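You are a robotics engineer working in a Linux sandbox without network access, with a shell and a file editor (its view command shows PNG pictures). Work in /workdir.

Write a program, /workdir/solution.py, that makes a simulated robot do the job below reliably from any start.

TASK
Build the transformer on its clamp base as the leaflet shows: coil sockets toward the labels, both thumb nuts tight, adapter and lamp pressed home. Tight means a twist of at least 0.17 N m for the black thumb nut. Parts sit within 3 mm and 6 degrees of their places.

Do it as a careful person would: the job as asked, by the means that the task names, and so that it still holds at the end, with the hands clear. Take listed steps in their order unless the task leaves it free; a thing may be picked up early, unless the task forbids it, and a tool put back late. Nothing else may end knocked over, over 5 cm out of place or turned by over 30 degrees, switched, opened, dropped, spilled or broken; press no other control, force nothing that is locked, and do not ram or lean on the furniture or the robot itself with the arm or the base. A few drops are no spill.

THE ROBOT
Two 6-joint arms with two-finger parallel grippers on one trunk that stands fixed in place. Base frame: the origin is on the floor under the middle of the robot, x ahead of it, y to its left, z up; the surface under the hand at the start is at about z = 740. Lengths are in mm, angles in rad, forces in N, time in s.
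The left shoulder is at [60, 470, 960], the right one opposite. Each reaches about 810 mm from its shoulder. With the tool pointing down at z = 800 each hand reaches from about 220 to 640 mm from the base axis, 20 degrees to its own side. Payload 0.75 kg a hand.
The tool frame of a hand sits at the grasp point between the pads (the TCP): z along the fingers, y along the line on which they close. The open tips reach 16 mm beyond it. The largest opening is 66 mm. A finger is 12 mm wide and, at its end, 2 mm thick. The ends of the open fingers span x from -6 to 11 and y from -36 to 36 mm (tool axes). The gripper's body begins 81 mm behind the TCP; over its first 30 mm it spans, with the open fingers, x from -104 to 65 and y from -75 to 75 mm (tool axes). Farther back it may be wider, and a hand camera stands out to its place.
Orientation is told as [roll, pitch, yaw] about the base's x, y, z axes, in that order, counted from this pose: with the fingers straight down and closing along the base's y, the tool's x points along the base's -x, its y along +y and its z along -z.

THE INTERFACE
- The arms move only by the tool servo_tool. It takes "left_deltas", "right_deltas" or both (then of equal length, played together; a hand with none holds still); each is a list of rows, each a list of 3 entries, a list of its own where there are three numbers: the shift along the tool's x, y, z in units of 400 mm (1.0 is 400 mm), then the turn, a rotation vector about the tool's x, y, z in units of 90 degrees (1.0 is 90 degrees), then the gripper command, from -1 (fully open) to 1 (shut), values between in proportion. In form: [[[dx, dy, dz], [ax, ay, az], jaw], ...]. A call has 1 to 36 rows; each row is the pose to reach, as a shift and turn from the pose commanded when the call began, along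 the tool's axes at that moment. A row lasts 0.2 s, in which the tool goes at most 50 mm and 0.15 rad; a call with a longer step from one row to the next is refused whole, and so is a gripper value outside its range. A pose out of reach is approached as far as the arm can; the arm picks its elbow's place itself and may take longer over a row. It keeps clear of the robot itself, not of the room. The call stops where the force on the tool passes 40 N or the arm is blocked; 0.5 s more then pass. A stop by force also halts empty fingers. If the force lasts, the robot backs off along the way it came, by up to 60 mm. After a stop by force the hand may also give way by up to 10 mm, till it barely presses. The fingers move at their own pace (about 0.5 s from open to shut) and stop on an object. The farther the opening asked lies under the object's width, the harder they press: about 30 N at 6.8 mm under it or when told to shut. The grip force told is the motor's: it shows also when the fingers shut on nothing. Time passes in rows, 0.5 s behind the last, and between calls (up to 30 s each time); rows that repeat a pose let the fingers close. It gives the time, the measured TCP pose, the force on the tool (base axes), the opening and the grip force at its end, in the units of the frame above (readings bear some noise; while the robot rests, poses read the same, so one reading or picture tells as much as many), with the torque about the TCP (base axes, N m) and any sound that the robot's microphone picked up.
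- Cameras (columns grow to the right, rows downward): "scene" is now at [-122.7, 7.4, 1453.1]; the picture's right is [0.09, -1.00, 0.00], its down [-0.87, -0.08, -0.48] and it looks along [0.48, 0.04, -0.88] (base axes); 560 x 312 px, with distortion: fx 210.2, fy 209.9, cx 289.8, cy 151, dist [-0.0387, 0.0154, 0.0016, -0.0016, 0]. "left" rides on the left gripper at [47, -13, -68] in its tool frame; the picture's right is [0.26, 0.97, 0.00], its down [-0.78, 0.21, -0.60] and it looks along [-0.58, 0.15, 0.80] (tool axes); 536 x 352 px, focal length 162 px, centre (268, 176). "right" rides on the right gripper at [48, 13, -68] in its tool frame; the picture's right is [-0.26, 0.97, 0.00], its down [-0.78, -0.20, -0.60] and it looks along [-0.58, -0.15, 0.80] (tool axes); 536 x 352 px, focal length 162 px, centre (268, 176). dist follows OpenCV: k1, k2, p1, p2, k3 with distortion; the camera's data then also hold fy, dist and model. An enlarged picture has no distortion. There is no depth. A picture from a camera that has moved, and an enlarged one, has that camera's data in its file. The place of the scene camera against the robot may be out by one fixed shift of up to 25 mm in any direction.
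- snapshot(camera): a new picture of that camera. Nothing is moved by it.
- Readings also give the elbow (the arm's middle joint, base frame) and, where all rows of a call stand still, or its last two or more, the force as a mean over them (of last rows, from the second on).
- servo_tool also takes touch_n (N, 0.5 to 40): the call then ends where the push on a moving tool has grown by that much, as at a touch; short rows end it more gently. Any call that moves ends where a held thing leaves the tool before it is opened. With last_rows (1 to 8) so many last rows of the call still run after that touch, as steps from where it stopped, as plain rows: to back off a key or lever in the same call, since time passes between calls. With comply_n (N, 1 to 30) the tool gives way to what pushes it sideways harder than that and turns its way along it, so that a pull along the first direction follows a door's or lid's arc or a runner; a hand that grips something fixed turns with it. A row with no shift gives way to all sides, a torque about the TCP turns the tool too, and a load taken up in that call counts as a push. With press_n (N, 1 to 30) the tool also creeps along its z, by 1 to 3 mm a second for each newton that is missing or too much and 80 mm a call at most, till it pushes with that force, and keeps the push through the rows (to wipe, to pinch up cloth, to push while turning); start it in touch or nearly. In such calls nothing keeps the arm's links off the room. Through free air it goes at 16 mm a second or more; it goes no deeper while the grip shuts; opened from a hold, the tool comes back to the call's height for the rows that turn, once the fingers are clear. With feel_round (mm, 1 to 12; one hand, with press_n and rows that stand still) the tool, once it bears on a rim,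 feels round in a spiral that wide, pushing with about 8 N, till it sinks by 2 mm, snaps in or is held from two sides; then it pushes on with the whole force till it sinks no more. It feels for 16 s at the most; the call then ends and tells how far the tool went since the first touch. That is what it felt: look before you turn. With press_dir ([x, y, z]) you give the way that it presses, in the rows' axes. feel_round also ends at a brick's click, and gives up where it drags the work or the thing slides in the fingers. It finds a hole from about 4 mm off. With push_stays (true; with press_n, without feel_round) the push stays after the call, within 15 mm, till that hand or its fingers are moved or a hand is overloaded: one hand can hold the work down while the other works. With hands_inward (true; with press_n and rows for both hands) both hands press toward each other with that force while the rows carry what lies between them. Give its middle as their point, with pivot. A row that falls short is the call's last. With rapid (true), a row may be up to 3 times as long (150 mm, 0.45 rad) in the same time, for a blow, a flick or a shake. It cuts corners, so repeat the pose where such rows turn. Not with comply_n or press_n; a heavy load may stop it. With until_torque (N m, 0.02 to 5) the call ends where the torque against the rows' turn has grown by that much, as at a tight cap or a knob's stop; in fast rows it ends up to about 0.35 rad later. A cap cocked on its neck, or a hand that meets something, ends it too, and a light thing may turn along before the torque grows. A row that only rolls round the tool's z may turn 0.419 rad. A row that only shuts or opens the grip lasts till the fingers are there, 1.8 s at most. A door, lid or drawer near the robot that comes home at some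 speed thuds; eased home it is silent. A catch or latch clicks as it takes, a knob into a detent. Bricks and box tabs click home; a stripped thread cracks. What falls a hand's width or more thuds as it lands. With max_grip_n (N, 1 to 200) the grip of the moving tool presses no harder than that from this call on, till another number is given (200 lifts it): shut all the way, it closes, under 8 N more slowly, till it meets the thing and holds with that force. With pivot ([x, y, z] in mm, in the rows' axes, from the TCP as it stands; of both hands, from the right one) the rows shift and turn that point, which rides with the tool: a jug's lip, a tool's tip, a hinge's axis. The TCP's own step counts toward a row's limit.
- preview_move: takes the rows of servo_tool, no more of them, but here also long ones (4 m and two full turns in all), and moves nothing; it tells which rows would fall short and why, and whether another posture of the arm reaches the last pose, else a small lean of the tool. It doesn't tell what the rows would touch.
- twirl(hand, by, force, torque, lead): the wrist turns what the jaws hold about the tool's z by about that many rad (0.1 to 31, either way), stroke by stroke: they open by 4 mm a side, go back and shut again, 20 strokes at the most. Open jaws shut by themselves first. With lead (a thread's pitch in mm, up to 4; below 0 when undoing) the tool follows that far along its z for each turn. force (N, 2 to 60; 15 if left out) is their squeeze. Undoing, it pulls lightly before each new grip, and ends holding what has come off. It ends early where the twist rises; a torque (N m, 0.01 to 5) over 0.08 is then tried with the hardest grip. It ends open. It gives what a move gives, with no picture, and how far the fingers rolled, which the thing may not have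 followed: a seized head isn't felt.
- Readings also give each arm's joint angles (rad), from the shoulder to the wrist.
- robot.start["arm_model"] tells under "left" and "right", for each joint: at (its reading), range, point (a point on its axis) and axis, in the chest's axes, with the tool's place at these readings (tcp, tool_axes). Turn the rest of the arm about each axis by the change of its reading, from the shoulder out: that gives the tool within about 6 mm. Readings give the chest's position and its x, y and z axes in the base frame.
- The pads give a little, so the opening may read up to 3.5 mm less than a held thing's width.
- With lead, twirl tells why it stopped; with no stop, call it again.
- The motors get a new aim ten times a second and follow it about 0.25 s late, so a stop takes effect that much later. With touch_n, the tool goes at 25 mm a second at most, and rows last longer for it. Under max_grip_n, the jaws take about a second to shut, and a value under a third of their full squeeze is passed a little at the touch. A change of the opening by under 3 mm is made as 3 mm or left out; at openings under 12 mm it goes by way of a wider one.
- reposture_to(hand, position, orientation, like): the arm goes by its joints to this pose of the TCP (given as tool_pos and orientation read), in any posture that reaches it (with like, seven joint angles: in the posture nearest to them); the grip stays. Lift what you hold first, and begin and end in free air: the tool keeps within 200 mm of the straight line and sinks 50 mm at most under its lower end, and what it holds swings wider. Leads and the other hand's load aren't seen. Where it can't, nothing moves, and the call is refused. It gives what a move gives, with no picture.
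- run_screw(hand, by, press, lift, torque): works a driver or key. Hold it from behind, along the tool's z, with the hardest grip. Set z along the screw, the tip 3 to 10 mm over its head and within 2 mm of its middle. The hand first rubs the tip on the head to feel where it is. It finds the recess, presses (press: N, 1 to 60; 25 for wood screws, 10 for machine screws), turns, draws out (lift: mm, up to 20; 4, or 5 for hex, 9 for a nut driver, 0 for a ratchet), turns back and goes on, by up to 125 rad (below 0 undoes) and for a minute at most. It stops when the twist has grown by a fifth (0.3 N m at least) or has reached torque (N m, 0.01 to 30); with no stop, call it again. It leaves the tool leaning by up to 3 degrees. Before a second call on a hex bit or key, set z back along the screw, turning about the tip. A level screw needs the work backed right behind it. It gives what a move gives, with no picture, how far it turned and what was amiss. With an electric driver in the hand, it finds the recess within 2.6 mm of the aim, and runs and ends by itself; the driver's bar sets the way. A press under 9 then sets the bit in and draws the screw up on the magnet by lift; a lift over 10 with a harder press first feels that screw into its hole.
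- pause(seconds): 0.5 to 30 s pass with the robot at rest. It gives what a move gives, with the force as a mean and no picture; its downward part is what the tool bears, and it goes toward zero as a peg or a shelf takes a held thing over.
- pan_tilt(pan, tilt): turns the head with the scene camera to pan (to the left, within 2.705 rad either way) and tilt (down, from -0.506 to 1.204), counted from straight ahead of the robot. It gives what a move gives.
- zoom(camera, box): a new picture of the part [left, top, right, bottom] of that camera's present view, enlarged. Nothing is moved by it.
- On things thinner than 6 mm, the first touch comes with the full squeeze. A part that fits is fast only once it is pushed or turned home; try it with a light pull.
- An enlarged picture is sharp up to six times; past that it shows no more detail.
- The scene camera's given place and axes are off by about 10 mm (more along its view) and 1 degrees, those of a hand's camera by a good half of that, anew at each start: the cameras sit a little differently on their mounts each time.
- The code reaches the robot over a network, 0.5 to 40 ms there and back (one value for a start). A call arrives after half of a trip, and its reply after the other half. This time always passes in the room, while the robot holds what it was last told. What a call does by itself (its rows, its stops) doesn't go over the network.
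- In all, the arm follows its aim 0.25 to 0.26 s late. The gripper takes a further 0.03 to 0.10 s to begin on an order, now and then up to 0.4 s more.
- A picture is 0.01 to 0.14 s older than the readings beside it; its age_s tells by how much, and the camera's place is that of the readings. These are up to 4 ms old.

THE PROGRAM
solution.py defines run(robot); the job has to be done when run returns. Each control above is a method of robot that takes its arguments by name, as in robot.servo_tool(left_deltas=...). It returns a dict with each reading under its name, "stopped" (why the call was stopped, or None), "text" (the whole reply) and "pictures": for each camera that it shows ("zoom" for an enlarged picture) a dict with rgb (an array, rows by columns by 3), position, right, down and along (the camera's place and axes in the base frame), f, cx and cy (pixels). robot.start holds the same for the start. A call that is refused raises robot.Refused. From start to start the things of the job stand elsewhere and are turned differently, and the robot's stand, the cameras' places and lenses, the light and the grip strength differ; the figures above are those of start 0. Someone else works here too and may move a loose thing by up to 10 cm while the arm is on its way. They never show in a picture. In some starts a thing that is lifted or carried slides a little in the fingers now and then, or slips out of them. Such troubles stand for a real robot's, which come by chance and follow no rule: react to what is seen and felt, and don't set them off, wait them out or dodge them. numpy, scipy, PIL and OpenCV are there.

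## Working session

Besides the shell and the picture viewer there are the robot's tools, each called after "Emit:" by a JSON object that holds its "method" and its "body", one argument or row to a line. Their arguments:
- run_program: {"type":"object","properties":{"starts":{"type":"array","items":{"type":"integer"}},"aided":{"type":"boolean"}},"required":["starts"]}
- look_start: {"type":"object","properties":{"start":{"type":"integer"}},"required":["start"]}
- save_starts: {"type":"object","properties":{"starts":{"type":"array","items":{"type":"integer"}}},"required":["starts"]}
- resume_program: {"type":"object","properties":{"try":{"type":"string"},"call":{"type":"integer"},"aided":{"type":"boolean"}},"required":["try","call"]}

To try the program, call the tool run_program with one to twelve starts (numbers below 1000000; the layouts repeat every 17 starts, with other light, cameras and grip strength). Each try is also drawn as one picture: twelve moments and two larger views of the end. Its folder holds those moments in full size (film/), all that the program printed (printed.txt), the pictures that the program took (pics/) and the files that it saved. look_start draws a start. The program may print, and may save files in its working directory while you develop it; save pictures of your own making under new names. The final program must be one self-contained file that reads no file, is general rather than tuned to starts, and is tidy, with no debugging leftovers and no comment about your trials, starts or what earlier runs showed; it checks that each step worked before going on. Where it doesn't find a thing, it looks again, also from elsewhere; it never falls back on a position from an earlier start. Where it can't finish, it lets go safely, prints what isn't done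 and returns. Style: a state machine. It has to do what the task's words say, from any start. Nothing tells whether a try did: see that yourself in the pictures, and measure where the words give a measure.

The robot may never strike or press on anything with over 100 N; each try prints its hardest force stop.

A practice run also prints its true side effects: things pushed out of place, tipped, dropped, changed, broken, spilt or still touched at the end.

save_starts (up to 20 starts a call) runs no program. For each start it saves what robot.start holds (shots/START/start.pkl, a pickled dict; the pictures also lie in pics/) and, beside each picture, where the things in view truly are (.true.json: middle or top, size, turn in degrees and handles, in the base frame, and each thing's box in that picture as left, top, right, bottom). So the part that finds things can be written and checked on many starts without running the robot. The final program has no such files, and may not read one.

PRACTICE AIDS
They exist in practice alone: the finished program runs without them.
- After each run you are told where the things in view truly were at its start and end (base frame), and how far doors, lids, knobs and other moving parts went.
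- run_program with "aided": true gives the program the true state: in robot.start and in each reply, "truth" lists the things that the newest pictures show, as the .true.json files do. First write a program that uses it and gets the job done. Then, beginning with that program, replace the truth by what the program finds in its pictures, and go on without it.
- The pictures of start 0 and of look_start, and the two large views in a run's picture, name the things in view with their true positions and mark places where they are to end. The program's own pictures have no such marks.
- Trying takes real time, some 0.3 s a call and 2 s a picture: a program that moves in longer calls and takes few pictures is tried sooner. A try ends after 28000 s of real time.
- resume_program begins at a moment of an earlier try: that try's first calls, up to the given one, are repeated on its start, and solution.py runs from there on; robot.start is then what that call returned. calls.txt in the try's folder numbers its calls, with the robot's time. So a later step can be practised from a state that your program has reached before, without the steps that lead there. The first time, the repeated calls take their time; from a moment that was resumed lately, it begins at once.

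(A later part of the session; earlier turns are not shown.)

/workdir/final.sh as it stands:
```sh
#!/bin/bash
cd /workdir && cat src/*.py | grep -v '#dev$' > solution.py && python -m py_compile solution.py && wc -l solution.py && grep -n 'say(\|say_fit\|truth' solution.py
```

```bash
cd /workdir && sed -n 312,326p src/j_job.py && cat src/e_arm.py
```

```text
        """Measures how the part sits in the fingers, and in the same picture the assembly around a thing."""
        bench, part = self.bench, self.part
        if not self.holds_part():
            raise Setback("it has slipped from the fingers")
        part.doubt(sliding(part, 0.6, 0.8))
        if around:
            seen = bench.measure_assembly(self.camera, [part, around], [part])
        else:
            seen = {part: bench.measure(self.camera, [part])[0]}
        if seen[part] is not None and seen[part] < 0.4:
            part.doubt(sliding(part, 6, 15))
            if bench.measure(self.camera, [part])[0] == 0:
                raise Setback("it has slid in the fingers")
        return seen



# ---------------------------------------------------------------------------
# Kinematics, for whole arrays of postures at once
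# ---------------------------------------------------------------------------

SHOULDERS = {"left": np.array([60.0, 470.0, 960.0]), "right": np.array([60.0, -470.0, 960.0])}
UPPER_ARM, ELBOW_SET, FOREARM, HAND_LENGTH = np.hypot(60, 300), np.arctan2(60, 300), 300.0, 199.7
TOOL_IN_WRIST, TOOL_DOWN = rot_y(90 * DEG), rot_y(np.pi)
LOWEST = np.array([-2.0, -1.5, 0.42, -2.9, 0.22, -2.95])
HIGHEST = np.array([2.0, 1.19, 2.95, 2.9, 2.0, 2.95])


def spin(axis, angles):
    i, j = (axis + 1) % 3, (axis + 2) % 3
    R = np.zeros(np.shape(angles) + (3, 3))
    R[..., axis, axis] = 1
    R[..., i, i] = R[..., j, j] = np.cos(angles)
    R[..., j, i] = np.sin(angles)
    R[..., i, j] = -R[..., j, i]
    return R


def chain(q):
    """Tool pose, elbow, wrist and joint axes, from the shoulder."""
    q = np.moveaxis(np.asarray(q, float), -1, 0)
    waist = spin(2, q[0])
    elbow = waist @ spin(1, q[1]) @ np.array([60.0, 0, 300])
    forearm = waist @ spin(1, q[1] + q[2] - 90 * DEG)
    wrist = elbow + FOREARM * forearm[..., 0]
    pitched = forearm @ spin(0, q[3]) @ spin(1, q[4])
    T = np.zeros(q.shape[1:] + (4, 4))
    T[..., :3, :3] = pitched @ spin(0, q[5]) @ TOOL_IN_WRIST
    T[..., :3, 3], T[..., 3, 3] = wrist + HAND_LENGTH * pitched[..., 0], 1
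    axes = [waist[..., 2], waist[..., 1], waist[..., 1], forearm[..., 0], pitched[..., 1], pitched[..., 0]]
    return T, elbow, wrist, np.stack(axes, -2)


def forward(q):
    return chain(q)[0]


def jacobian(q):
    """Change of the tool's pose, along its own axes, per change of each joint."""
    T, elbow, wrist, axes = chain(q)
    levers = T[:3, 3] - np.array([np.zeros(3), np.zeros(3), elbow, wrist, wrist, wrist])
    return np.hstack([np.cross(axes, levers) @ T[:3, :3], axes @ T[:3, :3]]).T


def inverse(T):
    """Joint angles with the elbow up and the wrist bent forward; a stretched arm if out of reach."""
    wrist = T[..., :3, 3] - HAND_LENGTH * T[..., :3, 2]
    out, up = np.hypot(wrist[..., 0], wrist[..., 1]), wrist[..., 2]
    cosine = (out ** 2 + up ** 2 - UPPER_ARM ** 2 - FOREARM ** 2) / (2 * UPPER_ARM * FOREARM)
    bend = np.arccos(np.clip(cosine, -1, 0.99))
    waist = np.arctan2(wrist[..., 1], wrist[..., 0])
    lift = np.arctan2(out, up) - np.arctan2(FOREARM * np.sin(bend), UPPER_ARM + FOREARM * np.cos(bend))
    M = np.swapaxes(spin(2, waist) @ spin(1, lift + bend - 90 * DEG), -1, -2) @ T[..., :3, :3] @ TOOL_IN_WRIST.T
    return np.stack([waist, lift - ELBOW_SET, bend + ELBOW_SET, np.arctan2(M[..., 1, 0], -M[..., 2, 0]),
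                     np.arccos(np.clip(M[..., 0, 0], -1, 1)), np.arctan2(M[..., 0, 1], M[..., 0, 2])], -1)


def strain(q, leeway=0.0):
    """A cost that rises toward the limits of the joints and is infinite near them."""
    spare = np.minimum(q - LOWEST, HIGHEST - q) - (0, 0.03, 0.1, 0.1, 0.08, 0.1)
    cost = (ramp(spare, 0.35, 0) ** 2).sum(-1) + 3 * ramp(spare[..., 1], 0, -0.04) + 0.04 * q[..., 3] ** 2
    return np.where((spare > -np.maximum(leeway, (0, 0.04, 0, 0, 0, 0))).all(-1), cost, np.inf)


def burden(q, weight):
    """The torque in N m that the arm's own weight and a load put on the shoulder."""
    T, elbow, wrist, axes = chain(q)
    moment = 8.6 * elbow + 11.8 * wrist + (6.2 + weight) * T[..., :3, 3]
    return (np.cross(UP, moment) * axes[..., 1, :]).sum(-1) / 1000


def with_shoulder_at(angle, q):
    """A posture that puts the tool where q does, and tilts it as little as the shoulder's angle allows."""
    T, others, weights = forward(q), [0, 2, 3, 4, 5], np.array([1, 1, 1, 40, 40, 40])
    held = q + (angle - q[1]) * np.array([0, 1, -1.5, 0, 0.5, 0])
    for _ in range(5):
        J = jacobian(held)[:, others] * weights[:, None]
        held[others] += np.linalg.lstsq(J, change_between(forward(held), T) * weights, rcond=None)[0]
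        held[others] = np.clip(held, np.minimum(LOWEST, q), np.maximum(HIGHEST, q))[others]
    return held


def blend(A, B, part):
    return nudge(A, part * change_between(A, B))


# ---------------------------------------------------------------------------
# Driving an arm
# ---------------------------------------------------------------------------

class Setback(Exception):
    """A step has not worked; the job may go on after a fresh look."""


class Linkage(Node):
    """The joints: their readings, and the offsets by which the true angles differ."""

    def __init__(self, belief, root, read):
        self.belief, self.parent, self.read, self.offsets = belief, root, read, np.zeros(6)
        self.slot = belief.add(self, np.diag([0.008, 0.008, 0.008, 0.025, 0.025, 0.045]) ** 2)

    @property
    def local(self):
        return forward(self.read + self.offsets)

    def slope(self):
        return adjoint(self.place) @ jacobian(self.read + self.offsets)

    def shift(self, change):
        self.offsets = self.offsets + change


class Drive:
    """How far the aim must lead each soft joint: its sag, plus its friction in the way it moves.

    A Kalman filter learns the rest: a drift of the tool's pose that changes as the aim moves on,
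    and for each joint an offset and more or less friction."""

    STIFFNESS = np.array([100.0, 265, 227, 50, 100, 20])  # N m / rad
    SAG = np.array([0, 26, 9.5, 38, 17.6, 0]) / 1000  # rad, with the hand 500 mm out from the joint
    FRICTION = np.array([2.3, 2.9, 2.8, 2.3, 2.9, 2.6]) / 1000
    LOAD_FRICTION = np.array([0, 17.3, 5.6, 0, 0, 0]) / 1000
    SCATTER = np.diag(np.repeat([0.7, 0.002, 0.001, 0.0007], [3, 3, 6, 6]) ** 2)
    MEMORY = np.repeat([30.0, 1000, 1e5], 6)  # mm

    def __init__(self):
        self.learned, self.covariance = np.zeros(18), self.SCATTER.copy()

    def slope(self, q, way):
        to_tool = np.kron(np.eye(2), forward(q)[:3, :3].T)
        return np.c_[np.linalg.solve(jacobian(q), to_tool), np.eye(6), np.diag(way)]

    def lead(self, q, way, push, weight):
        """push is the force that the tool is to exert and weight what it carries, in N."""
        T, elbow, wrist, axes = chain(q)
        joints = np.array([np.zeros(3), np.zeros(3), elbow, wrist, wrist, wrist])
        lever = (np.cross((wrist + T[:3, 3]) / 2 - joints, UP) * axes).sum(1) / 500
        bend = jacobian(q)[:3].T @ ((push + weight * UP) @ T[:3, :3]) / 1000 / self.STIFFNESS
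        friction = self.FRICTION + self.LOAD_FRICTION * np.abs(lever) * (1 + weight / 25)
        return self.SAG * lever + bend + way * friction + self.slope(q, way) @ self.learned

    def forget(self, distance):
        kept = np.exp(-distance / self.MEMORY)
        self.learned *= kept
        self.covariance = self.covariance * np.outer(kept, kept) + self.SCATTER * (1 - kept ** 2)

    def learn(self, q, way, moved, shortfall):
        """Returns the part of the joints' shortfall that is real, not rounding of the encoders."""
        H = self.slope(q, way) * moved[:, None]
        cross = self.covariance @ H.T
        gain = cross @ np.linalg.inv(H @ cross + 0.001 ** 2 * np.eye(6))
        self.learned += gain @ shortfall
        self.covariance -= gain @ cross.T
        return H @ gain @ shortfall


class Arm:
    CAMERAS = {
        "left": pose((47.4, -12.5, -68), Rotation.from_euler("ZX", (75.16, -36.63), degrees=True).as_matrix()),
        "right": pose((47.3, 12.5, -67.8), Rotation.from_euler("ZX", (104.84, -36.62), degrees=True).as_matrix())}
    SLACK = spread(0.7, 0.2)
    ROUNDING = 0.0014  # of the joint readings

    def __init__(self, robot, side, belief):
        self.robot, self.side = robot, side
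        self.root = Node(belief, None, pose(SHOULDERS[side]), spread((2, 2, 3), 0.15))
        self.joints = Linkage(belief, self.root, self.reading(robot.start))
        self.tool = Node(belief, self.joints, np.eye(4), self.SLACK)
        self.camera = Node(belief, self.tool, self.CAMERAS[side], spread((4, 4, 9), 0.6))
        self.drive, self.push, self.way = Drive(), np.zeros(3), np.zeros(6)
        self.aim = self.goal = self.joints.read
        self.jaw, self.load, self.reply, self.synced = FULL_OPENING, None, robot.start, False
        self.strength = 14.6  # N m: under a greater burden the shoulder holds, but cannot rise
        self.grudges = []  # poses of the tool at which something has failed
        self.sounds = ""

    @property
    def place(self):
        return self.tool.place

    @property
    def opening(self):
        return self.reply[self.side + "_gripper_width"]

    @property
    def posture(self):
        return self.joints.read + self.joints.offsets

    @property
    def weight(self):
        return self.load.kind.weight if self.load else 0

    @property
    def twist(self):
        """The torque against a clockwise roll."""
        return -self.place[:3, 2] @ self.reply[self.side + "_wrist_torque"]

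    def reading(self, reply):
        """The joint readings, refined by the finer reading of the tool's pose."""
        mirror = -1 if self.side == "left" else 1
        q = np.delete(reply[self.side + "_joint angles"], 2) * (mirror, 1, 1, mirror, 1, mirror)
        told = pose(reply[self.side + "_tool_pos"] - SHOULDERS[self.side],
                    Rotation.from_euler("xyz", reply[self.side + "_orientation"]).as_matrix() @ TOOL_DOWN)
        weights = np.array([0.004] * 3 + [1.0] * 3)
        J, miss = jacobian(q) * weights[:, None], change_between(forward(q), told) * weights
        return q + np.linalg.solve(J.T @ J + np.eye(6), J.T @ miss)

    def take_over(self):
        """Sets the servo's aim to a known pose near the present one, as rows count from it."""
        aim = self.aim_for(self.joints.read, np.zeros(6))
        T = forward(aim)
        try:
            self.reply = self.robot.reposture_to(
                hand=self.side, position=(T[:3, 3] + SHOULDERS[self.side]).tolist(),
                orientation=Rotation.from_matrix(T[:3, :3] @ TOOL_DOWN).as_euler("xyz").tolist(),
                like=list(self.reply[self.side + "_joint angles"]))
        except self.robot.Refused:
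            return
        self.aim, self.way, self.goal, self.synced = aim, np.zeros(6), self.joints.read, True
        self.check_stop()
        self.note(self.reading(self.reply))

    def check_stop(self):
        """After a stop the servo aims at the pose in which the arm rests; at the end of its reach, near that."""
        stopped = self.reply["stopped"]
        if stopped or "out of reach" in self.reply["text"]:
            self.goal, self.synced = self.reading(self.reply), False
            self.aim = self.goal if stopped else self.aim_for(self.goal, self.way)
            self.note(self.goal)
            raise Setback(f"the {self.side} arm was stopped: {stopped or 'out of reach'}")

    def posture_for(self, T):
        return inverse(inv(self.root.place) @ T @ inv(self.tool.local))

    def overloaded(self, q):
        return burden(q, self.weight) > self.strength

    def within_strength(self, last, q):
        """The posture q, or the next best one if the shoulder cannot rise to it from the posture last."""
        return with_shoulder_at(last[1], q) if q[1] < last[1] and self.overloaded(last) else q

    def place_at(self, q):
        return self.root.place @ forward(q) @ self.tool.local

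    @staticmethod
    def row(origin, aim, jaw):
        step = change_between(forward(origin), forward(aim))
        return [list(step[:3] / 400), list(step[3:] / (90 * DEG)), 1 - 2 * jaw / FULL_OPENING]

    def send(self, aims, jaws=None, **options):
        """Plays one row for each aim, split into as many rows and calls as the servo needs."""
        rows, last = [], self.aim
        for aim, jaw in zip(aims, jaws or [self.jaw] * len(aims)):
            step = change_between(forward(last), forward(aim))
            pure_roll = norm(step[:5] * (1, 1, 1, 200, 200)) < 1e-6
            count = int(max(norm(step[:3]) / 47, norm(step[3:]) / (0.41 if pure_roll else 0.142))) + 1
            rows += [(last + (aim - last) * (k + 1) / count, jaw) for k in range(count)]
            last = aim
        while rows:
            origin, deltas = self.aim, []
            while rows and len(deltas) < 36 and not (deltas and norm(deltas[-1][1]) > 1.7):
                self.aim, self.jaw = rows.pop(0)
                deltas.append(self.row(origin, self.aim, self.jaw))
            self.reply = self.robot.servo_tool(**{self.side + "_deltas": deltas}, **options)
            self.sounds += str(self.reply.get("heard", ""))
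            self.check_stop()
        return self.reading(self.reply)

    def note(self, read):
        distance = norm((read - self.joints.read) * (500, 500, 300, 200, 200, 100))
        self.tool.fade(np.exp(-distance / 100), self.SLACK)
        self.tool.doubt(spread(0.4, 0.1))
        self.joints.read = read

    def aim_for(self, goal, way):
        return goal + self.drive.lead(goal, way, self.push, self.weight)

    def follow(self, postures, free=True, dwell=0):
        """Goes through the postures, a row for each. A move that is not free may meet resistance."""
        start = last = self.joints.read if free else self.goal
        rows, way = [], self.way
        for q in postures:
            goal = self.within_strength(last + self.joints.offsets, q) - self.joints.offsets
            moving = np.abs(goal - last) > 0.0003
            way, last = np.where(moving, np.sign(goal - last), way), np.where(moving, goal, last)
            rows.append((goal, way))
        step = change_between(forward(self.aim), forward(self.aim_for(goal, way)))
        self.drive.forget(norm(step[:3]) + 380 * norm(step[3:]) + 0.5)
        try:
            read = self.send([self.aim_for(*row) for row in rows + rows[-1:] * dwell])
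        except Setback:
            if goal[1] < self.joints.read[1] - 0.02 and burden(self.posture, self.weight) > 13.8:
                self.strength = min(self.strength, burden(self.posture, self.weight) - 0.3)
            raise
        self.goal, self.way = goal, way
        if free and self.synced:
            moved = last != start
            real = self.drive.learn(goal, way, moved, goal - read)
            read = np.clip(np.where(moved, goal - real, start), read - self.ROUNDING, read + self.ROUNDING)
        self.note(read)

    def travel(self, waypoints):
        """Goes along straight lines in joint space, easing in and out of each."""
        postures, last = [], self.posture
        for q in waypoints:
            along_way = forward(np.linspace(last, q, 8))
            steps = np.array([change_between(a, b) for a, b in zip(along_way, along_way[1:])])
            rows = max(np.linalg.norm(steps[:, :3], axis=1).sum() / 34, np.linalg.norm(steps[:, 3:], axis=1).sum() / 0.115,
                       np.abs(q - last).max() / 0.14)
            speed = np.minimum(np.minimum(np.arange(int(rows) + 3) + 1, np.arange(int(rows) + 3)[::-1] + 0.7), 3)
            postures += [last + (q - last) * part for part in speed.cumsum() / speed.sum()]
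            last = q
        self.follow(postures, dwell=1)

    def slide(self, T, pace=10.0, free=True, dwell=0):
        """Takes the tool straight to T at pace mm a row."""
        start = self.place if free else self.place_at(self.goal + self.joints.offsets)
        step = change_between(start, T)
        count = int(max(norm(step[:3]), 120 * norm(step[3:])) / pace) + 1
        postures = np.array([self.posture_for(blend(start, T, (k + 1) / count)) for k in range(count)])
        beyond = np.maximum(LOWEST - postures, postures - HIGHEST).max() > 0.07
        if beyond or np.abs(np.diff(postures, axis=0, prepend=[self.posture])).max() > 1:
            raise Setback(f"the {self.side} arm cannot reach")
        self.follow(postures, free, dwell)

    def bear_down(self, force):
        """Leans straight down with a force on what stops the tool; returns whether the servo can aim so far."""
        sinking = np.linalg.solve(jacobian(self.goal), np.r_[-forward(self.goal)[2, :3], 0, 0, 0])
        self.push, self.way = -force * UP, np.tanh(sinking / 0.0004)
        aim = self.aim_for(self.goal, self.way)
        if "fall short" in self.robot.preview_move(**{self.side + "_deltas": [self.row(self.aim, aim, self.jaw)]})["text"]:
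            return False
        self.note(self.send([aim] * 6))
        return True

    def roll(self, angle, pace=0.41, **options):
        """Turns the last joint alone to an angle."""
        way = np.r_[self.way[:5], np.sign(angle - self.posture[5])]
        goal = np.r_[self.goal[:5], angle - self.joints.offsets[5]]
        aim = np.r_[self.aim[:5], self.aim_for(goal, way)[5]]
        read = self.send(np.linspace(self.aim, aim, int(abs(aim[5] - self.aim[5]) / pace) + 2)[1:], **options)
        self.goal, self.way = goal, way
        self.note(np.clip(np.r_[self.joints.read[:5], goal[5]], read - self.ROUNDING, read + self.ROUNDING))

    def squeeze(self, opening, **options):
        """Opens or shuts the fingers and leaves the aim as it is."""
        read = self.send([self.aim] * 2, [opening] * 2, **options)
        self.note(np.clip(self.joints.read, read - self.ROUNDING, read + self.ROUNDING))

    def set_jaw(self, opening, **options):
        """Opens or shuts the fingers while the joints rest in the middle of their friction."""
        self.way, self.goal = np.zeros(6), self.joints.read
        aim = self.aim_for(self.goal, self.way)
        opening = float(np.clip(opening, 0, FULL_OPENING))
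        read = self.send([aim] * 3, [self.jaw, opening, opening], **options)
        self.note(np.clip(self.goal, read - self.ROUNDING, read + self.ROUNDING))
```

```bash
cd /workdir && cat dev/main.py dev/log.py && ./final.sh
```

```text
RESUME = '043_start83/ck_0750'
MAX_CALLS = 2600
TRUE_NAMES = {'core': 'horseshoe core', 'yoke': 'iron yoke', 'bar': 'clamp bar', 'blue coil': 'blue coil', 'red coil': 'red coil', 'thumb nut': 'black thumb nut', 'adapter': 'coax adapter', 'lamp': 'white lamp module'}
def truth_off(job):
    """true offset of the part's middle from its seat, in the base's axes"""
    try:
        b = RB.truth['clamp base'][0]; B = pose(np.r_[b['centre'][:2], 749], rot_z(b['yaw'] * DEG))
        seat = job.step.seat; h = job.step.holder
        for s in job.steps[::-1]:
            if s.part is h: seat = s.seat @ seat; h = s.holder
        want = apply(seat, job.part.shape.middle)
        t = min(RB.truth[TRUE_NAMES[job.part.name]], key=lambda t: norm(apply(inv(B), t['centre']) - want))
        return f"T{(apply(inv(B), t['centre']) - want).round(0)} y{t['yaw'] - b['yaw']:.0f} t{t['tilt']}"
    except Exception as e:
        return ''
def run(robot):
    rb = begin(robot)
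    try:
        if RESUME:
            job = restore(glob.glob('/workdir/runs/' + RESUME + '*')[0]); state = getattr(job, job.state)
        else:
            job = Job(rb); state = job.start
        while state and rb.calls < MAX_CALLS:
            job.state = state.__name__; say('==', job.state, f'({time.time() - rb.t0:.0f})')
            if job.state in ('choose', 'align', 'search', 'run_down', 'tighten', 'press'): checkpoint(job, job.state)
            try:
                state = state()
            except (Setback, robot.Refused) as e:
                say('SETBACK', job.part.name, e); state = job.after_setback(state, e)
    except Exception:
        say('CRASH', traceback.format_exc()); raise
    finally:
        rb.save()


# ---- dev only ----
import pickle, time, os, traceback, sys, glob
np.set_printoptions(precision=2, suppress=True, linewidth=200)
KIND_NAMES = {id(v): k for k, v in list(globals().items()) if isinstance(v, Kind)}
class Log:
    def __init__(s, robot):
        s.r = robot; s.start = robot.start; s.Refused = robot.Refused; s.log = [('start', {}, s.slim(robot.start), 0)]; s.tag = None
        s.truth = {}; s.clock = 0; s.take(robot.start); s.offset = 0; s.out = open('trace.txt', 'w'); s.t0 = time.time()
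    def take(s, r):
        s.clock = r.get('clock', s.clock)
        if r.get('truth'):
            s.last_truth = r['truth']
            for n in {t['name'] for t in r['truth']}: s.truth[n] = [t for t in r['truth'] if t['name'] == n]
    def slim(s, r):
        r = dict(r); r['pictures'] = {c: {k: v for k, v in p.items() if k != 'rgb'} for c, p in r.get('pictures', {}).items()}; return r
    def __getattr__(s, n):
        if n in ('last_truth',): raise AttributeError(n)
        def f(**k):
            t = time.time(); r = getattr(s.r, n)(**k); s.log.append((n, dict(k, tag=s.tag), s.slim(r), time.time() - t)); s.take(r); return r
        return f
    @property
    def calls(s): return len(s.log) - 1 + s.offset
    def save(s): pickle.dump(s.log, open('log.pkl', 'wb')); s.out.flush()
RB = None
def say(*a):
    print(f'[{RB.calls} {RB.clock:.0f}s]', *a, file=RB.out, flush=True)
def checkpoint(obj, name):
    class P(pickle.Pickler):
        def persistent_id(self, o):
            if o is RB: return 'robot'
            if isinstance(o, Kind): return 'g:' + KIND_NAMES[id(o)]
            if isinstance(o, type) and globals().get(o.__name__) is o: return 'g:' + o.__name__
            if isinstance(o, (View, Space)): return 'none'
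    P(open(f'ck_{RB.calls:04d}_{name}.pkl', 'wb'), 2).dump(obj)
def restore(path):
    class U(pickle.Unpickler):
        def persistent_load(self, i): return RB if i == 'robot' else None if i == 'none' else globals()[i[2:]]
    RB.offset = int(os.path.basename(path).split('_')[1]); return U(open(path, 'rb')).load()
def pq(T): return np.r_[T[:3, 3], turn_of(T) / DEG].round(1)
def dq(c): return np.r_[c[:3], c[3:] / DEG].round(1)
def overlay(view, fits, name):
    im = np.clip(view.rgb, 0, 255).astype(np.uint8)[..., ::-1]
    k = 1.5 if im.shape[1] < 700 else 1
    im = cv2.resize(cv2.LUT(im, (255 * (np.arange(256) / 255) ** .8).astype(np.uint8)), None, fx=k, fy=k, interpolation=cv2.INTER_CUBIC)
    for f in fits:
        if not hasattr(f, 'edge'): continue
        for p, w in zip(view.project(apply(f.T, f.edge.local)), f.weight):
            x, y = ((p + .5) * k - .5).round().astype(int)
            cv2.rectangle(im, (x, y), (x + 1, y + 1), (0, 255, 0) if w > .5 else (255, 0, 255), -1)
    cv2.putText(im, name, (4, 14), 0, 0.5, (0, 255, 255), 1)
    os.makedirs('fits', exist_ok=True); cv2.imwrite(f'fits/{name}.jpg', im, [cv2.IMWRITE_JPEG_QUALITY, 88])
def say_fit(s, camera, view, node, f, m):
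    if not hasattr(view, 'fits'): view.fits = []; view.name = f'{RB.calls:04d}_{camera.name}'
    bl = [(next((KIND_NAMES[id(k)] for k in globals().values() if isinstance(k, Kind) and k.shape is sh), None) or ('HAND_BODY' if sh is HAND_BODY else 'LIMB' if sh is LIMB else 2 * float(sh.corners[0, 1] * -1 - .33)), T, m) for sh, T, m in f.blockers]
    if hasattr(node, 'kind') and view.size[0] < 700:
        os.makedirs('fits', exist_ok=True); pickle.dump(dict(call=RB.calls - RB.offset, cam=camera.name, gain=camera.gain, kind=KIND_NAMES[id(node.kind)], T=f.expected, cov=f.covariance, blockers=bl, found=f.T, support=f.support, held=isinstance(node.parent, Node) and not isinstance(node.parent, Thing)), open(f'fits/{view.name}_{len(view.fits)}.pkl', 'wb'))
    view.fits.append(f); overlay(view, view.fits, view.name)
    c = f.change; R = node.place[:3, :3]
    ok = f.count >= 15 and f.support >= (0.3 if m < 30 else 0.5)
    say(f'   fit {camera.name[0]} {getattr(node, "name", "fingers")}', ('ok' if m < 30 else 'JUMP') if ok else 'NO' if f.in_plain_view else 'hid', f'n{f.count:.0f} s{f.support:.2f} v{f.visible:.2f} m{m:.0f}', dq(np.r_[R @ c[:3], R @ c[3:]]))
def begin(robot):
    global RB
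    RB = Log(robot); return RB
2620 solution.py
```

Emit:
{"method": "run_program", "body": {
  "starts": [88,89,90,91,92,93,94,95,96,97,98,99],
  "aided": false
}}

```text
start 88: the program ran to its end; ended at 913 s after 845 calls; force stops 1, the hardest at 40 N; side effects: none; picture: runs/048_start88/film.png
truly, at the start (base frame, mm): horseshoe core middle [613.0, -40.0, 750.0], turned -87.0 degrees; iron yoke middle [408.0, 176.0, 759.0], turned 161.0 degrees; clamp bar middle [522.0, 165.0, 764.0], turned -90.0 degrees; blue coil middle [432.0, -280.0, 771.0], turned -90.0 degrees; red coil middle [655.0, -188.0, 762.0], turned -157.0 degrees; black thumb nut middle [272.0, -159.0, 747.0], turned 11.0 degrees; black thumb nut middle [345.0, -270.0, 756.0], turned 90.0 degrees; coax adapter middle [370.0, -336.0, 757.0], turned -126.0 degrees; white lamp module middle [559.0, -206.0, 757.0], turned 77.0 degrees; clamp base middle [445.0, -30.0, 813.0], turned -90.0 degrees; transformer kit board middle [435.0, -30.0, 754.0], turned -90.0 degrees
truly, at the end (base frame, mm): horseshoe core middle [444.0, -30.0, 798.0], turned -90.0 degrees; iron yoke middle [444.0, -31.0, 843.0], turned -90.0 degrees; clamp bar middle [444.0, -31.0, 858.0], turned -90.0 degrees; blue coil middle [431.0, 4.0, 805.0], turned -90.0 degrees; red coil middle [431.0, -66.0, 805.0], turned -89.0 degrees; black thumb nut middle [445.0, 51.0, 871.0], turned -99.0 degrees; black thumb nut middle [444.0, -113.0, 871.0], turned -75.0 degrees; coax adapter middle [407.0, 4.0, 815.0], turned 90.0 degrees; white lamp module middle [407.0, -66.0, 817.0], turned 90.0 degrees; orange resistor module middle [528.0, 498.0, 767.0], turned -90.0 degrees; brown resistor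 module middle [529.0, 543.0, 767.0], turned -90.0 degrees; transistor module middle [529.0, 588.0, 767.0], turned -90.0 degrees; link module middle [579.0, 498.0, 767.0], turned -90.0 degrees; link module middle [580.0, 543.0, 767.0], turned -90.0 degrees; orange resistor module middle [580.0, 588.0, 767.0], turned -90.0 degrees
core: the right arm was stopped: stopped in row 33 (right hand): the force on the tool passed its limit at 40 N (the readings are from after the stop); the commanded pose is now the measured one
blue coil: it is not where it was
The transformer is built.

start 89: the program ran to its end; ended at 928 s after 793 calls; force stops 0; side effects: none; picture: runs/048_start89/film.png
truly, at the start (base frame, mm): horseshoe core middle [617.0, 148.0, 750.0], turned 93.0 degrees; iron yoke middle [412.0, 285.0, 759.0], turned -108.0 degrees; clamp bar middle [522.0, 265.0, 764.0], turned -90.0 degrees; blue coil middle [432.0, -180.0, 771.0], turned -90.0 degrees; red coil middle [432.0, -95.0, 771.0], turned -90.0 degrees; black thumb nut middle [636.0, -120.0, 747.0], turned -30.0 degrees; black thumb nut middle [345.0, -170.0, 756.0], turned 90.0 degrees; coax adapter middle [461.0, -257.0, 753.0], turned -151.0 degrees; white lamp module middle [608.0, -199.0, 748.0], turned 150.0 degrees; clamp base middle [445.0, 70.0, 813.0], turned -90.0 degrees; transformer kit board middle [435.0, 70.0, 754.0], turned -90.0 degrees
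truly, at the end (base frame, mm): horseshoe core middle [444.0, 68.0, 798.0], turned 90.0 degrees; iron yoke middle [444.0, 68.0, 843.0], turned -90.0 degrees; clamp bar middle [445.0, 68.0, 858.0], turned 90.0 degrees; blue coil middle [431.0, 104.0, 805.0], turned -91.0 degrees; red coil middle [431.0, 33.0, 805.0], turned -90.0 degrees; black thumb nut middle [445.0, 151.0, 871.0], turned -66.0 degrees; black thumb nut middle [444.0, -13.0, 871.0], turned -65.0 degrees; coax adapter middle [407.0, 105.0, 815.0], turned 89.0 degrees; white lamp module middle [407.0, 32.0, 817.0], turned 90.0 degrees; orange resistor module middle [528.0, 598.0, 767.0], turned -90.0 degrees; brown resistor module middle [529.0, 643.0, 767.0], turned -90.0 degrees; link module middle [579.0, 598.0, 767.0], turned -90.0 degrees; transistor module middle [529.0, 688.0, 767.0], turned -90.0 degrees
The transformer is built.

start 90: the program ran to its end; ended at 830 s after 761 calls; force stops 0; side effects: none; picture: runs/048_start90/film.png
truly, at the start (base frame, mm): horseshoe core middle [400.0, 315.0, 784.0], turned -90.0 degrees; iron yoke middle [275.0, 347.0, 759.0], turned 105.0 degrees; clamp bar middle [472.0, 315.0, 764.0], turned -90.0 degrees; blue coil middle [382.0, -130.0, 771.0], turned -90.0 degrees; red coil middle [382.0, -45.0, 771.0], turned -90.0 degrees; black thumb nut middle [504.0, -50.0, 756.0], turned 75.0 degrees; black thumb nut middle [295.0, -120.0, 756.0], turned 90.0 degrees; coax adapter middle [398.0, -233.0, 748.0], turned 82.0 degrees; white lamp module middle [450.0, -51.0, 757.0], turned -47.0 degrees; transformer leaflet middle [659.0, 282.0, 873.0], turned -84.0 degrees; clamp base middle [395.0, 120.0, 813.0], turned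 -90.0 degrees; transformer kit board middle [385.0, 120.0, 754.0], turned -90.0 degrees; orange resistor module middle [478.0, 648.0, 767.0], turned -90.0 degrees; link module middle [529.0, 648.0, 767.0], turned -90.0 degrees; transistor module middle [580.0, 648.0, 767.0], turned -90.0 degrees; brown resistor module middle [479.0, 693.0, 767.0], turned -90.0 degrees
truly, at the end (base frame, mm): horseshoe core middle [394.0, 120.0, 798.0], turned 90.0 degrees; iron yoke middle [393.0, 120.0, 843.0], turned 90.0 degrees; clamp bar middle [395.0, 120.0, 858.0], turned -90.0 degrees; blue coil middle [382.0, 155.0, 805.0], turned -91.0 degrees; red coil middle [382.0, 84.0, 805.0], turned -89.0 degrees; black thumb nut middle [395.0, 202.0, 871.0], turned 33.0 degrees; black thumb nut middle [395.0, 38.0, 871.0], turned -157.0 degrees; coax adapter middle [357.0, 156.0, 815.0], turned 89.0 degrees; white lamp module middle [358.0, 83.0, 817.0], turned 91.0 degrees; orange resistor module middle [478.0, 648.0, 767.0], turned -90.0 degrees; brown resistor module middle [479.0, 693.0, 767.0], turned -90.0 degrees; link module middle [529.0, 648.0, 767.0], turned -90.0 degrees; link module middle [530.0, 693.0, 767.0], turned -90.0 degrees; transistor module middle [479.0, 738.0, 767.0], turned -90.0 degrees
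The transformer is built.

start 91: the program ran to its end; ended at 939 s after 814 calls; force stops 0; side effects: none; picture: runs/048_start91/film.png
truly, at the start (base frame, mm): horseshoe core middle [431.0, 292.0, 784.0], turned 91.0 degrees; iron yoke middle [326.0, 249.0, 759.0], turned 22.0 degrees; clamp bar middle [522.0, 265.0, 764.0], turned -90.0 degrees; blue coil middle [432.0, -180.0, 771.0], turned -90.0 degrees; red coil middle [480.0, -94.0, 771.0], turned 178.0 degrees; black thumb nut middle [298.0, -296.0, 747.0], turned 159.0 degrees; black thumb nut middle [335.0, -213.0, 756.0], turned 73.0 degrees; coax adapter middle [509.0, -234.0, 757.0], turned 88.0 degrees; white lamp module middle [593.0, -123.0, 748.0], turned -164.0 degrees; clamp base middle [445.0, 70.0, 813.0], turned -90.0 degrees; transformer kit board middle [435.0, 70.0, 754.0], turned -90.0 degrees
truly, at the end (base frame, mm): horseshoe core middle [444.0, 70.0, 798.0], turned -90.0 degrees; iron yoke middle [444.0, 69.0, 843.0], turned 90.0 degrees; clamp bar middle [445.0, 69.0, 858.0], turned 89.0 degrees; blue coil middle [432.0, 106.0, 805.0], turned -91.0 degrees; red coil middle [432.0, 34.0, 805.0], turned -90.0 degrees; black thumb nut middle [445.0, -12.0, 871.0], turned -5.0 degrees; black thumb nut middle [445.0, 152.0, 871.0], turned -34.0 degrees; coax adapter middle [407.0, 106.0, 815.0], turned 89.0 degrees; white lamp module middle [408.0, 34.0, 817.0], turned 90.0 degrees; orange resistor module middle [528.0, 598.0, 767.0], turned -90.0 degrees; brown resistor module middle [529.0, 643.0, 767.0], turned -90.0 degrees; link module middle [579.0, 598.0, 767.0], turned -90.0 degrees; transistor module middle [529.0, 688.0, 767.0], turned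 -90.0 degrees
The transformer is built.

start 92: the program ran to its end; ended at 988 s after 845 calls; force stops 0; side effects: none; picture: runs/048_start92/film.png
truly, at the start (base frame, mm): horseshoe core middle [324.0, 245.0, 784.0], turned -14.0 degrees; iron yoke middle [273.0, 64.0, 750.0], turned 95.0 degrees; clamp bar middle [522.0, 265.0, 764.0], turned -90.0 degrees; blue coil middle [441.0, -156.0, 771.0], turned 86.0 degrees; red coil middle [432.0, -95.0, 771.0], turned -90.0 degrees; black thumb nut middle [569.0, -143.0, 756.0], turned 105.0 degrees; black thumb nut middle [345.0, -170.0, 756.0], turned 90.0 degrees; coax adapter middle [475.0, -288.0, 748.0], turned 170.0 degrees; white lamp module middle [602.0, -246.0, 748.0], turned 177.0 degrees; clamp base middle [445.0, 70.0, 813.0], turned -90.0 degrees; transformer kit board middle [435.0, 70.0, 754.0], turned -90.0 degrees
truly, at the end (base frame, mm): horseshoe core middle [444.0, 69.0, 798.0], turned -90.0 degrees; iron yoke middle [444.0, 70.0, 843.0], turned -90.0 degrees; clamp bar middle [445.0, 69.0, 858.0], turned -90.0 degrees; blue coil middle [432.0, 105.0, 805.0], turned -91.0 degrees; red coil middle [432.0, 34.0, 805.0], turned -90.0 degrees; black thumb nut middle [445.0, 152.0, 871.0], turned 13.0 degrees; black thumb nut middle [445.0, -12.0, 871.0], turned -84.0 degrees; coax adapter middle [408.0, 106.0, 815.0], turned 89.0 degrees; white lamp module middle [407.0, 33.0, 817.0], turned 90.0 degrees; orange resistor module middle [528.0, 598.0, 767.0], turned -90.0 degrees; brown resistor module middle [529.0, 643.0, 767.0], turned -90.0 degrees; link module middle [579.0, 598.0, 767.0], turned -90.0 degrees; transistor module middle [529.0, 688.0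, 767.0], turned -90.0 degrees; link module middle [580.0, 643.0, 767.0], turned -90.0 degrees
The transformer is built.

start 93: the program ran to its end; ended at 1039 s after 932 calls; force stops 0; side effects: none; picture: runs/048_start93/film.png
truly, at the start (base frame, mm): horseshoe core middle [452.0, 256.0, 784.0], turned 8.0 degrees; iron yoke middle [301.0, 202.0, 759.0], turned -106.0 degrees; clamp bar middle [522.0, 265.0, 764.0], turned -90.0 degrees; blue coil middle [412.0, -173.0, 771.0], turned 105.0 degrees; red coil middle [432.0, -95.0, 771.0], turned -90.0 degrees; black thumb nut middle [567.0, -92.0, 756.0], turned -164.0 degrees; black thumb nut middle [345.0, -170.0, 756.0], turned 90.0 degrees; coax adapter middle [461.0, -276.0, 748.0], turned -95.0 degrees; white lamp module middle [578.0, 51.0, 755.0], turned 2.0 degrees; clamp base middle [445.0, 70.0, 813.0], turned -90.0 degrees; transformer kit board middle [435.0, 70.0, 754.0], turned -90.0 degrees
truly, at the end (base frame, mm): horseshoe core middle [445.0, 70.0, 798.0], turned 90.0 degrees; iron yoke middle [446.0, 70.0, 843.0], turned 90.0 degrees; clamp bar middle [444.0, 71.0, 858.0], turned 90.0 degrees; blue coil middle [432.0, 105.0, 805.0], turned -91.0 degrees; red coil middle [432.0, 35.0, 805.0], turned -90.0 degrees; black thumb nut middle [445.0, 152.0, 871.0], turned -87.0 degrees; black thumb nut middle [444.0, -12.0, 871.0], turned -47.0 degrees; coax adapter middle [408.0, 106.0, 815.0], turned 89.0 degrees; white lamp module middle [407.0, 36.0, 817.0], turned 90.0 degrees; orange resistor module middle [528.0, 598.0, 767.0], turned -90.0 degrees; brown resistor module middle [529.0, 643.0, 767.0], turned -90.0 degrees; link module middle [579.0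, 598.0, 767.0], turned -90.0 degrees; transistor module middle [529.0, 688.0, 767.0], turned -90.0 degrees; link module middle [580.0, 643.0, 767.0], turned -90.0 degrees
core: the left arm was stopped: stopped in row 6 (left hand): the held thing left the tool; the commanded pose is now the measured one
The transformer is built.

start 94: the program ran to its end; ended at 983 s after 894 calls; force stops 0; side effects: none; picture: runs/048_start94/film.png
truly, at the start (base frame, mm): horseshoe core middle [450.0, 265.0, 784.0], turned -90.0 degrees; iron yoke middle [333.0, 288.0, 759.0], turned -32.0 degrees; clamp bar middle [522.0, 265.0, 764.0], turned -90.0 degrees; blue coil middle [432.0, -180.0, 771.0], turned -90.0 degrees; red coil middle [608.0, -130.0, 767.0], turned -79.0 degrees; black thumb nut middle [507.0, -92.0, 756.0], turned 82.0 degrees; black thumb nut middle [345.0, -170.0, 756.0], turned 90.0 degrees; coax adapter middle [533.0, -255.0, 751.0], turned -178.0 degrees; white lamp module middle [301.0, -214.0, 757.0], turned -65.0 degrees; clamp base middle [445.0, 70.0, 813.0], turned -90.0 degrees; transformer kit board middle [435.0, 70.0, 754.0], turned -90.0 degrees
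truly, at the end (base frame, mm): horseshoe core middle [446.0, 70.0, 798.0], turned 90.0 degrees; iron yoke middle [445.0, 70.0, 843.0], turned 90.0 degrees; clamp bar middle [445.0, 71.0, 858.0], turned 90.0 degrees; blue coil middle [433.0, 106.0, 805.0], turned -91.0 degrees; red coil middle [433.0, 34.0, 805.0], turned -89.0 degrees; black thumb nut middle [445.0, 152.0, 871.0], turned -149.0 degrees; black thumb nut middle [445.0, -12.0, 871.0], turned -75.0 degrees; coax adapter middle [409.0, 106.0, 815.0], turned 89.0 degrees; white lamp module middle [409.0, 33.0, 817.0], turned 91.0 degrees; orange resistor module middle [528.0, 598.0, 767.0], turned -90.0 degrees; brown resistor module middle [529.0, 643.0, 767.0], turned -90.0 degrees; link module middle [579.0, 598.0, 767.0], turned -90.0 degrees; transistor module middle [529.0, 688.0, 767.0], turned -90.0 degrees
yoke: the left arm was stopped: stopped in row 6 (left hand): the held thing left the tool; the commanded pose is now the measured one
The transformer is built.

start 95: the program ran to its end; ended at 988 s after 888 calls; force stops 0; side effects: none; picture: runs/048_start95/film.png
truly, at the start (base frame, mm): horseshoe core middle [634.0, 253.0, 775.0], turned 89.0 degrees; iron yoke middle [490.0, 316.0, 759.0], turned 33.0 degrees; clamp bar middle [572.0, 315.0, 764.0], turned -90.0 degrees; blue coil middle [476.0, -127.0, 771.0], turned 2.0 degrees; red coil middle [482.0, -45.0, 771.0], turned -90.0 degrees; black thumb nut middle [365.0, -62.0, 756.0], turned 45.0 degrees; black thumb nut middle [407.0, -110.0, 756.0], turned -18.0 degrees; coax adapter middle [490.0, -188.0, 757.0], turned 165.0 degrees; white lamp module middle [633.0, -94.0, 754.0], turned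 -20.0 degrees; clamp base middle [495.0, 120.0, 813.0], turned -90.0 degrees; transformer kit board middle [485.0, 120.0, 754.0], turned -90.0 degrees
truly, at the end (base frame, mm): horseshoe core middle [494.0, 120.0, 798.0], turned 90.0 degrees; iron yoke middle [493.0, 120.0, 843.0], turned -90.0 degrees; clamp bar middle [495.0, 119.0, 858.0], turned -90.0 degrees; blue coil middle [481.0, 156.0, 805.0], turned -91.0 degrees; red coil middle [482.0, 86.0, 805.0], turned -91.0 degrees; black thumb nut middle [495.0, 202.0, 871.0], turned -13.0 degrees; black thumb nut middle [494.0, 38.0, 871.0], turned -14.0 degrees; coax adapter middle [457.0, 157.0, 815.0], turned 89.0 degrees; white lamp module middle [457.0, 87.0, 817.0], turned 90.0 degrees
The transformer is built.

start 96: the program ran to its end; ended at 959 s after 871 calls; force stops 0; side effects: none; picture: runs/048_start96/film.png
truly, at the start (base frame, mm): horseshoe core middle [566.0, 278.0, 784.0], turned 85.0 degrees; iron yoke middle [303.0, 257.0, 759.0], turned 114.0 degrees; clamp bar middle [522.0, 265.0, 764.0], turned -90.0 degrees; blue coil middle [433.0, -180.0, 771.0], turned -90.0 degrees; red coil middle [592.0, -210.0, 767.0], turned -9.0 degrees; black thumb nut middle [301.0, -154.0, 756.0], turned 17.0 degrees; black thumb nut middle [345.0, -170.0, 756.0], turned 90.0 degrees; coax adapter middle [503.0, -276.0, 748.0], turned -116.0 degrees; white lamp module middle [568.0, 136.0, 757.0], turned -77.0 degrees; clamp base middle [445.0, 70.0, 813.0], turned -90.0 degrees; transformer kit board middle [435.0, 70.0, 754.0], turned -90.0 degrees
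truly, at the end (base frame, mm): horseshoe core middle [444.0, 70.0, 798.0], turned 90.0 degrees; iron yoke middle [444.0, 70.0, 843.0], turned -90.0 degrees; clamp bar middle [444.0, 70.0, 858.0], turned 90.0 degrees; blue coil middle [432.0, 106.0, 805.0], turned -92.0 degrees; red coil middle [432.0, 36.0, 805.0], turned -90.0 degrees; black thumb nut middle [445.0, -12.0, 871.0], turned 64.0 degrees; black thumb nut middle [445.0, 152.0, 871.0], turned -29.0 degrees; coax adapter middle [408.0, 107.0, 815.0], turned 88.0 degrees; white lamp module middle [407.0, 36.0, 817.0], turned 90.0 degrees; orange resistor module middle [528.0, 598.0, 767.0], turned -90.0 degrees; brown resistor module middle [529.0, 643.0, 767.0], turned -90.0 degrees; link module middle [579.0, 598.0, 767.0], turned -90.0 degrees; transistor module middle [529.0, 688.0, 767.0], turned -90.0 degrees; link module middle [580.0, 643.0, 767.0], turned -90.0 degrees
The transformer is built.

start 97: the program ran to its end; ended at 915 s after 829 calls; force stops 0; side effects: none; picture: runs/048_start97/film.png
truly, at the start (base frame, mm): horseshoe core middle [471.0, 265.0, 784.0], turned -94.0 degrees; iron yoke middle [375.0, 265.0, 759.0], turned -90.0 degrees; clamp bar middle [522.0, 265.0, 764.0], turned -90.0 degrees; blue coil middle [433.0, -180.0, 771.0], turned -90.0 degrees; red coil middle [474.0, -95.0, 771.0], turned -91.0 degrees; black thumb nut middle [632.0, -120.0, 747.0], turned -166.0 degrees; black thumb nut middle [345.0, -170.0, 756.0], turned 90.0 degrees; coax adapter middle [382.0, -263.0, 748.0], turned -110.0 degrees; white lamp module middle [592.0, -173.0, 748.0], turned 177.0 degrees; clamp base middle [445.0, 70.0, 813.0], turned -90.0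 degrees; transformer kit board middle [435.0, 70.0, 754.0], turned -90.0 degrees
truly, at the end (base frame, mm): horseshoe core middle [445.0, 69.0, 798.0], turned 90.0 degrees; iron yoke middle [446.0, 70.0, 843.0], turned 90.0 degrees; clamp bar middle [445.0, 70.0, 858.0], turned -90.0 degrees; blue coil middle [433.0, 104.0, 805.0], turned -90.0 degrees; red coil middle [433.0, 34.0, 805.0], turned -90.0 degrees; black thumb nut middle [445.0, 152.0, 871.0], turned 163.0 degrees; black thumb nut middle [445.0, -12.0, 871.0], turned -10.0 degrees; coax adapter middle [408.0, 104.0, 815.0], turned 90.0 degrees; white lamp module middle [408.0, 33.0, 817.0], turned 90.0 degrees; orange resistor module middle [528.0, 598.0, 767.0], turned -90.0 degrees; brown resistor module middle [529.0, 643.0, 767.0], turned -90.0 degrees; link module middle [579.0, 598.0, 767.0], turned -90.0 degrees; transistor module middle [529.0, 688.0, 767.0], turned -90.0 degrees
The transformer is built.

start 98: the program ran to its end; ended at 938 s after 802 calls; force stops 0; side effects: none; picture: runs/048_start98/film.png
truly, at the start (base frame, mm): horseshoe core middle [450.0, 265.0, 784.0], turned -90.0 degrees; iron yoke middle [314.0, 242.0, 759.0], turned 110.0 degrees; clamp bar middle [522.0, 265.0, 764.0], turned -90.0 degrees; blue coil middle [417.0, -158.0, 771.0], turned 5.0 degrees; red coil middle [542.0, -271.0, 767.0], turned 150.0 degrees; black thumb nut middle [626.0, -99.0, 747.0], turned -115.0 degrees; black thumb nut middle [345.0, -170.0, 756.0], turned 90.0 degrees; coax adapter middle [389.0, -257.0, 750.0], turned -173.0 degrees; white lamp module middle [489.0, -115.0, 757.0], turned 109.0 degrees; clamp base middle [445.0, 70.0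, 813.0], turned -90.0 degrees; transformer kit board middle [435.0, 70.0, 754.0], turned -90.0 degrees; transformer leaflet middle [737.0, 191.0, 873.0], turned -102.0 degrees
truly, at the end (base frame, mm): horseshoe core middle [444.0, 70.0, 798.0], turned 90.0 degrees; iron yoke middle [443.0, 69.0, 843.0], turned -90.0 degrees; clamp bar middle [445.0, 70.0, 858.0], turned 90.0 degrees; blue coil middle [432.0, 105.0, 805.0], turned -91.0 degrees; red coil middle [432.0, 34.0, 805.0], turned -90.0 degrees; black thumb nut middle [445.0, 152.0, 871.0], turned -73.0 degrees; black thumb nut middle [445.0, -12.0, 871.0], turned -64.0 degrees; coax adapter middle [407.0, 106.0, 815.0], turned 89.0 degrees; white lamp module middle [408.0, 34.0, 817.0], turned 90.0 degrees; orange resistor module middle [528.0, 598.0, 767.0], turned -90.0 degrees; brown resistor module middle [528.0, 643.0, 767.0], turned -90.0 degrees; link module middle [579.0, 598.0, 767.0], turned -90.0 degrees; transistor module middle [528.0, 688.0, 767.0], turned -90.0 degrees
The transformer is built.

start 99: the program ran to its end; ended at 806 s after 734 calls; force stops 0; side effects: none; picture: runs/048_start99/film.png
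truly, at the start (base frame, mm): horseshoe core middle [305.0, 121.0, 784.0], turned -93.0 degrees; iron yoke middle [598.0, 86.0, 750.0], turned -94.0 degrees; clamp bar middle [522.0, 165.0, 764.0], turned -90.0 degrees; blue coil middle [432.0, -280.0, 771.0], turned -90.0 degrees; red coil middle [589.0, -309.0, 768.0], turned 56.0 degrees; black thumb nut middle [304.0, -27.0, 756.0], turned -132.0 degrees; black thumb nut middle [345.0, -270.0, 756.0], turned 90.0 degrees; coax adapter middle [475.0, -353.0, 754.0], turned 137.0 degrees; white lamp module middle [289.0, -279.0, 754.0], turned 126.0 degrees; clamp base middle [445.0, -30.0, 813.0], turned -90.0 degrees; transformer kit board middle [435.0, -30.0, 754.0], turned -90.0 degrees; transformer leaflet middle [727.0, 92.0, 873.0], turned -89.0 degrees
truly, at the end (base frame, mm): horseshoe core middle [445.0, -31.0, 798.0], turned 90.0 degrees; iron yoke middle [445.0, -32.0, 843.0], turned -90.0 degrees; clamp bar middle [445.0, -31.0, 858.0], turned -90.0 degrees; blue coil middle [432.0, 4.0, 805.0], turned -90.0 degrees; red coil middle [432.0, -66.0, 805.0], turned -90.0 degrees; black thumb nut middle [445.0, 52.0, 871.0], turned 154.0 degrees; black thumb nut middle [444.0, -112.0, 871.0], turned -116.0 degrees; coax adapter middle [408.0, 3.0, 815.0], turned 90.0 degrees; white lamp module middle [408.0, -66.0, 817.0], turned 90.0 degrees; orange resistor module middle [528.0, 498.0, 767.0], turned -90.0 degrees; brown resistor module middle [529.0, 543.0, 767.0], turned -90.0 degrees; transistor module middle [529.0, 588.0, 767.0], turned -90.0 degrees; link module middle [579.0, 498.0, 767.0], turned -90.0 degrees; link module middle [580.0, 543.0, 767.0], turned -90.0 degrees; orange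 resistor module middle [580.0, 588.0, 767.0], turned -90.0 degrees
thumb nut: it is not where it was
The transformer is built.
```

```bash
cd /workdir && mkdir -p keep && cp solution.py keep/solution_048.py && cp -r src keep/src_048 && ls runs/048_start88 | head && grep -n -i "stop" runs/048_start88/calls.txt | cut -c1-300 | head; head -c 1500 runs/048_start88/calls.txt
```

```text
calls.txt
film
film.png
pics
printed.txt
solution.py
1 0.8 s reposture_to
2 1.5 s reposture_to
3 5.2 s servo_tool
4 8.2 s servo_tool
5 9.5 s pan_tilt
6 9.5 s snapshot
7 9.5 s zoom
8 9.5 s zoom
9 9.5 s zoom
10 9.5 s zoom
11 9.5 s zoom
12 9.5 s zoom
13 9.5 s zoom
14 9.5 s zoom
15 9.6 s zoom
16 37.1 s servo_tool
17 37.1 s zoom
18 37.1 s zoom
19 37.3 s zoom
20 40.6 s servo_tool
21 40.6 s zoom
22 40.6 s zoom
23 40.7 s zoom
24 44.8 s servo_tool
25 44.8 s zoom
26 44.8 s zoom
27 44.9 s zoom
28 49.3 s servo_tool
29 53.2 s servo_tool
30 53.2 s zoom
31 53.2 s zoom
32 53.4 s zoom
33 56.5 s servo_tool
34 56.5 s zoom
35 56.5 s zoom
36 56.6 s zoom
37 60.8 s servo_tool
38 60.8 s zoom
39 60.8 s zoom
40 60.9 s zoom
41 66.3 s servo_tool
42 71.3 s servo_tool
43 72.4 s servo_tool
44 72.4 s zoom
45 72.5 s zoom
46 72.5 s zoom
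47 72.5 s zoom
48 72.5 s zoom
49 72.5 s zoom
50 72.5 s zoom
51 76.8 s servo_tool
52 78.2 s servo_tool
53 78.3 s zoom
54 78.3 s zoom
55 79.7 s servo_tool
56 79.7 s zoom
57 81.0 s servo_tool
58 81.0 s zoom
59 82.4 s servo_tool
60 84.2 s servo_tool
61 84.2 s zoom
62 92.1 s servo_tool
63 93.5 s servo_tool
64 94.2 s reposture_to
65 94.2 s zoom
66 94.3 s zoom
67 94.5 s zoom
68 102.7 s servo_tool
69 107.0 s servo_tool
70 107.0 s zoom
71 107.1 s zoom
72 108.5 s servo_tool
73 109.8 s servo_tool
74 111.1 s servo_tool
75 112.8 s servo_tool
76 112.8 s zoom
77 115.6 s servo_tool
78 116.9 s servo_tool
79 117.0 s zoom
80 118.3 s servo_tool
81 119.7 s servo_tool
82 119.7 s zoom
83 119.8 s zoom
84 121.2 s servo_tool
85 121.2 s zoom
86 122.5 s se
```

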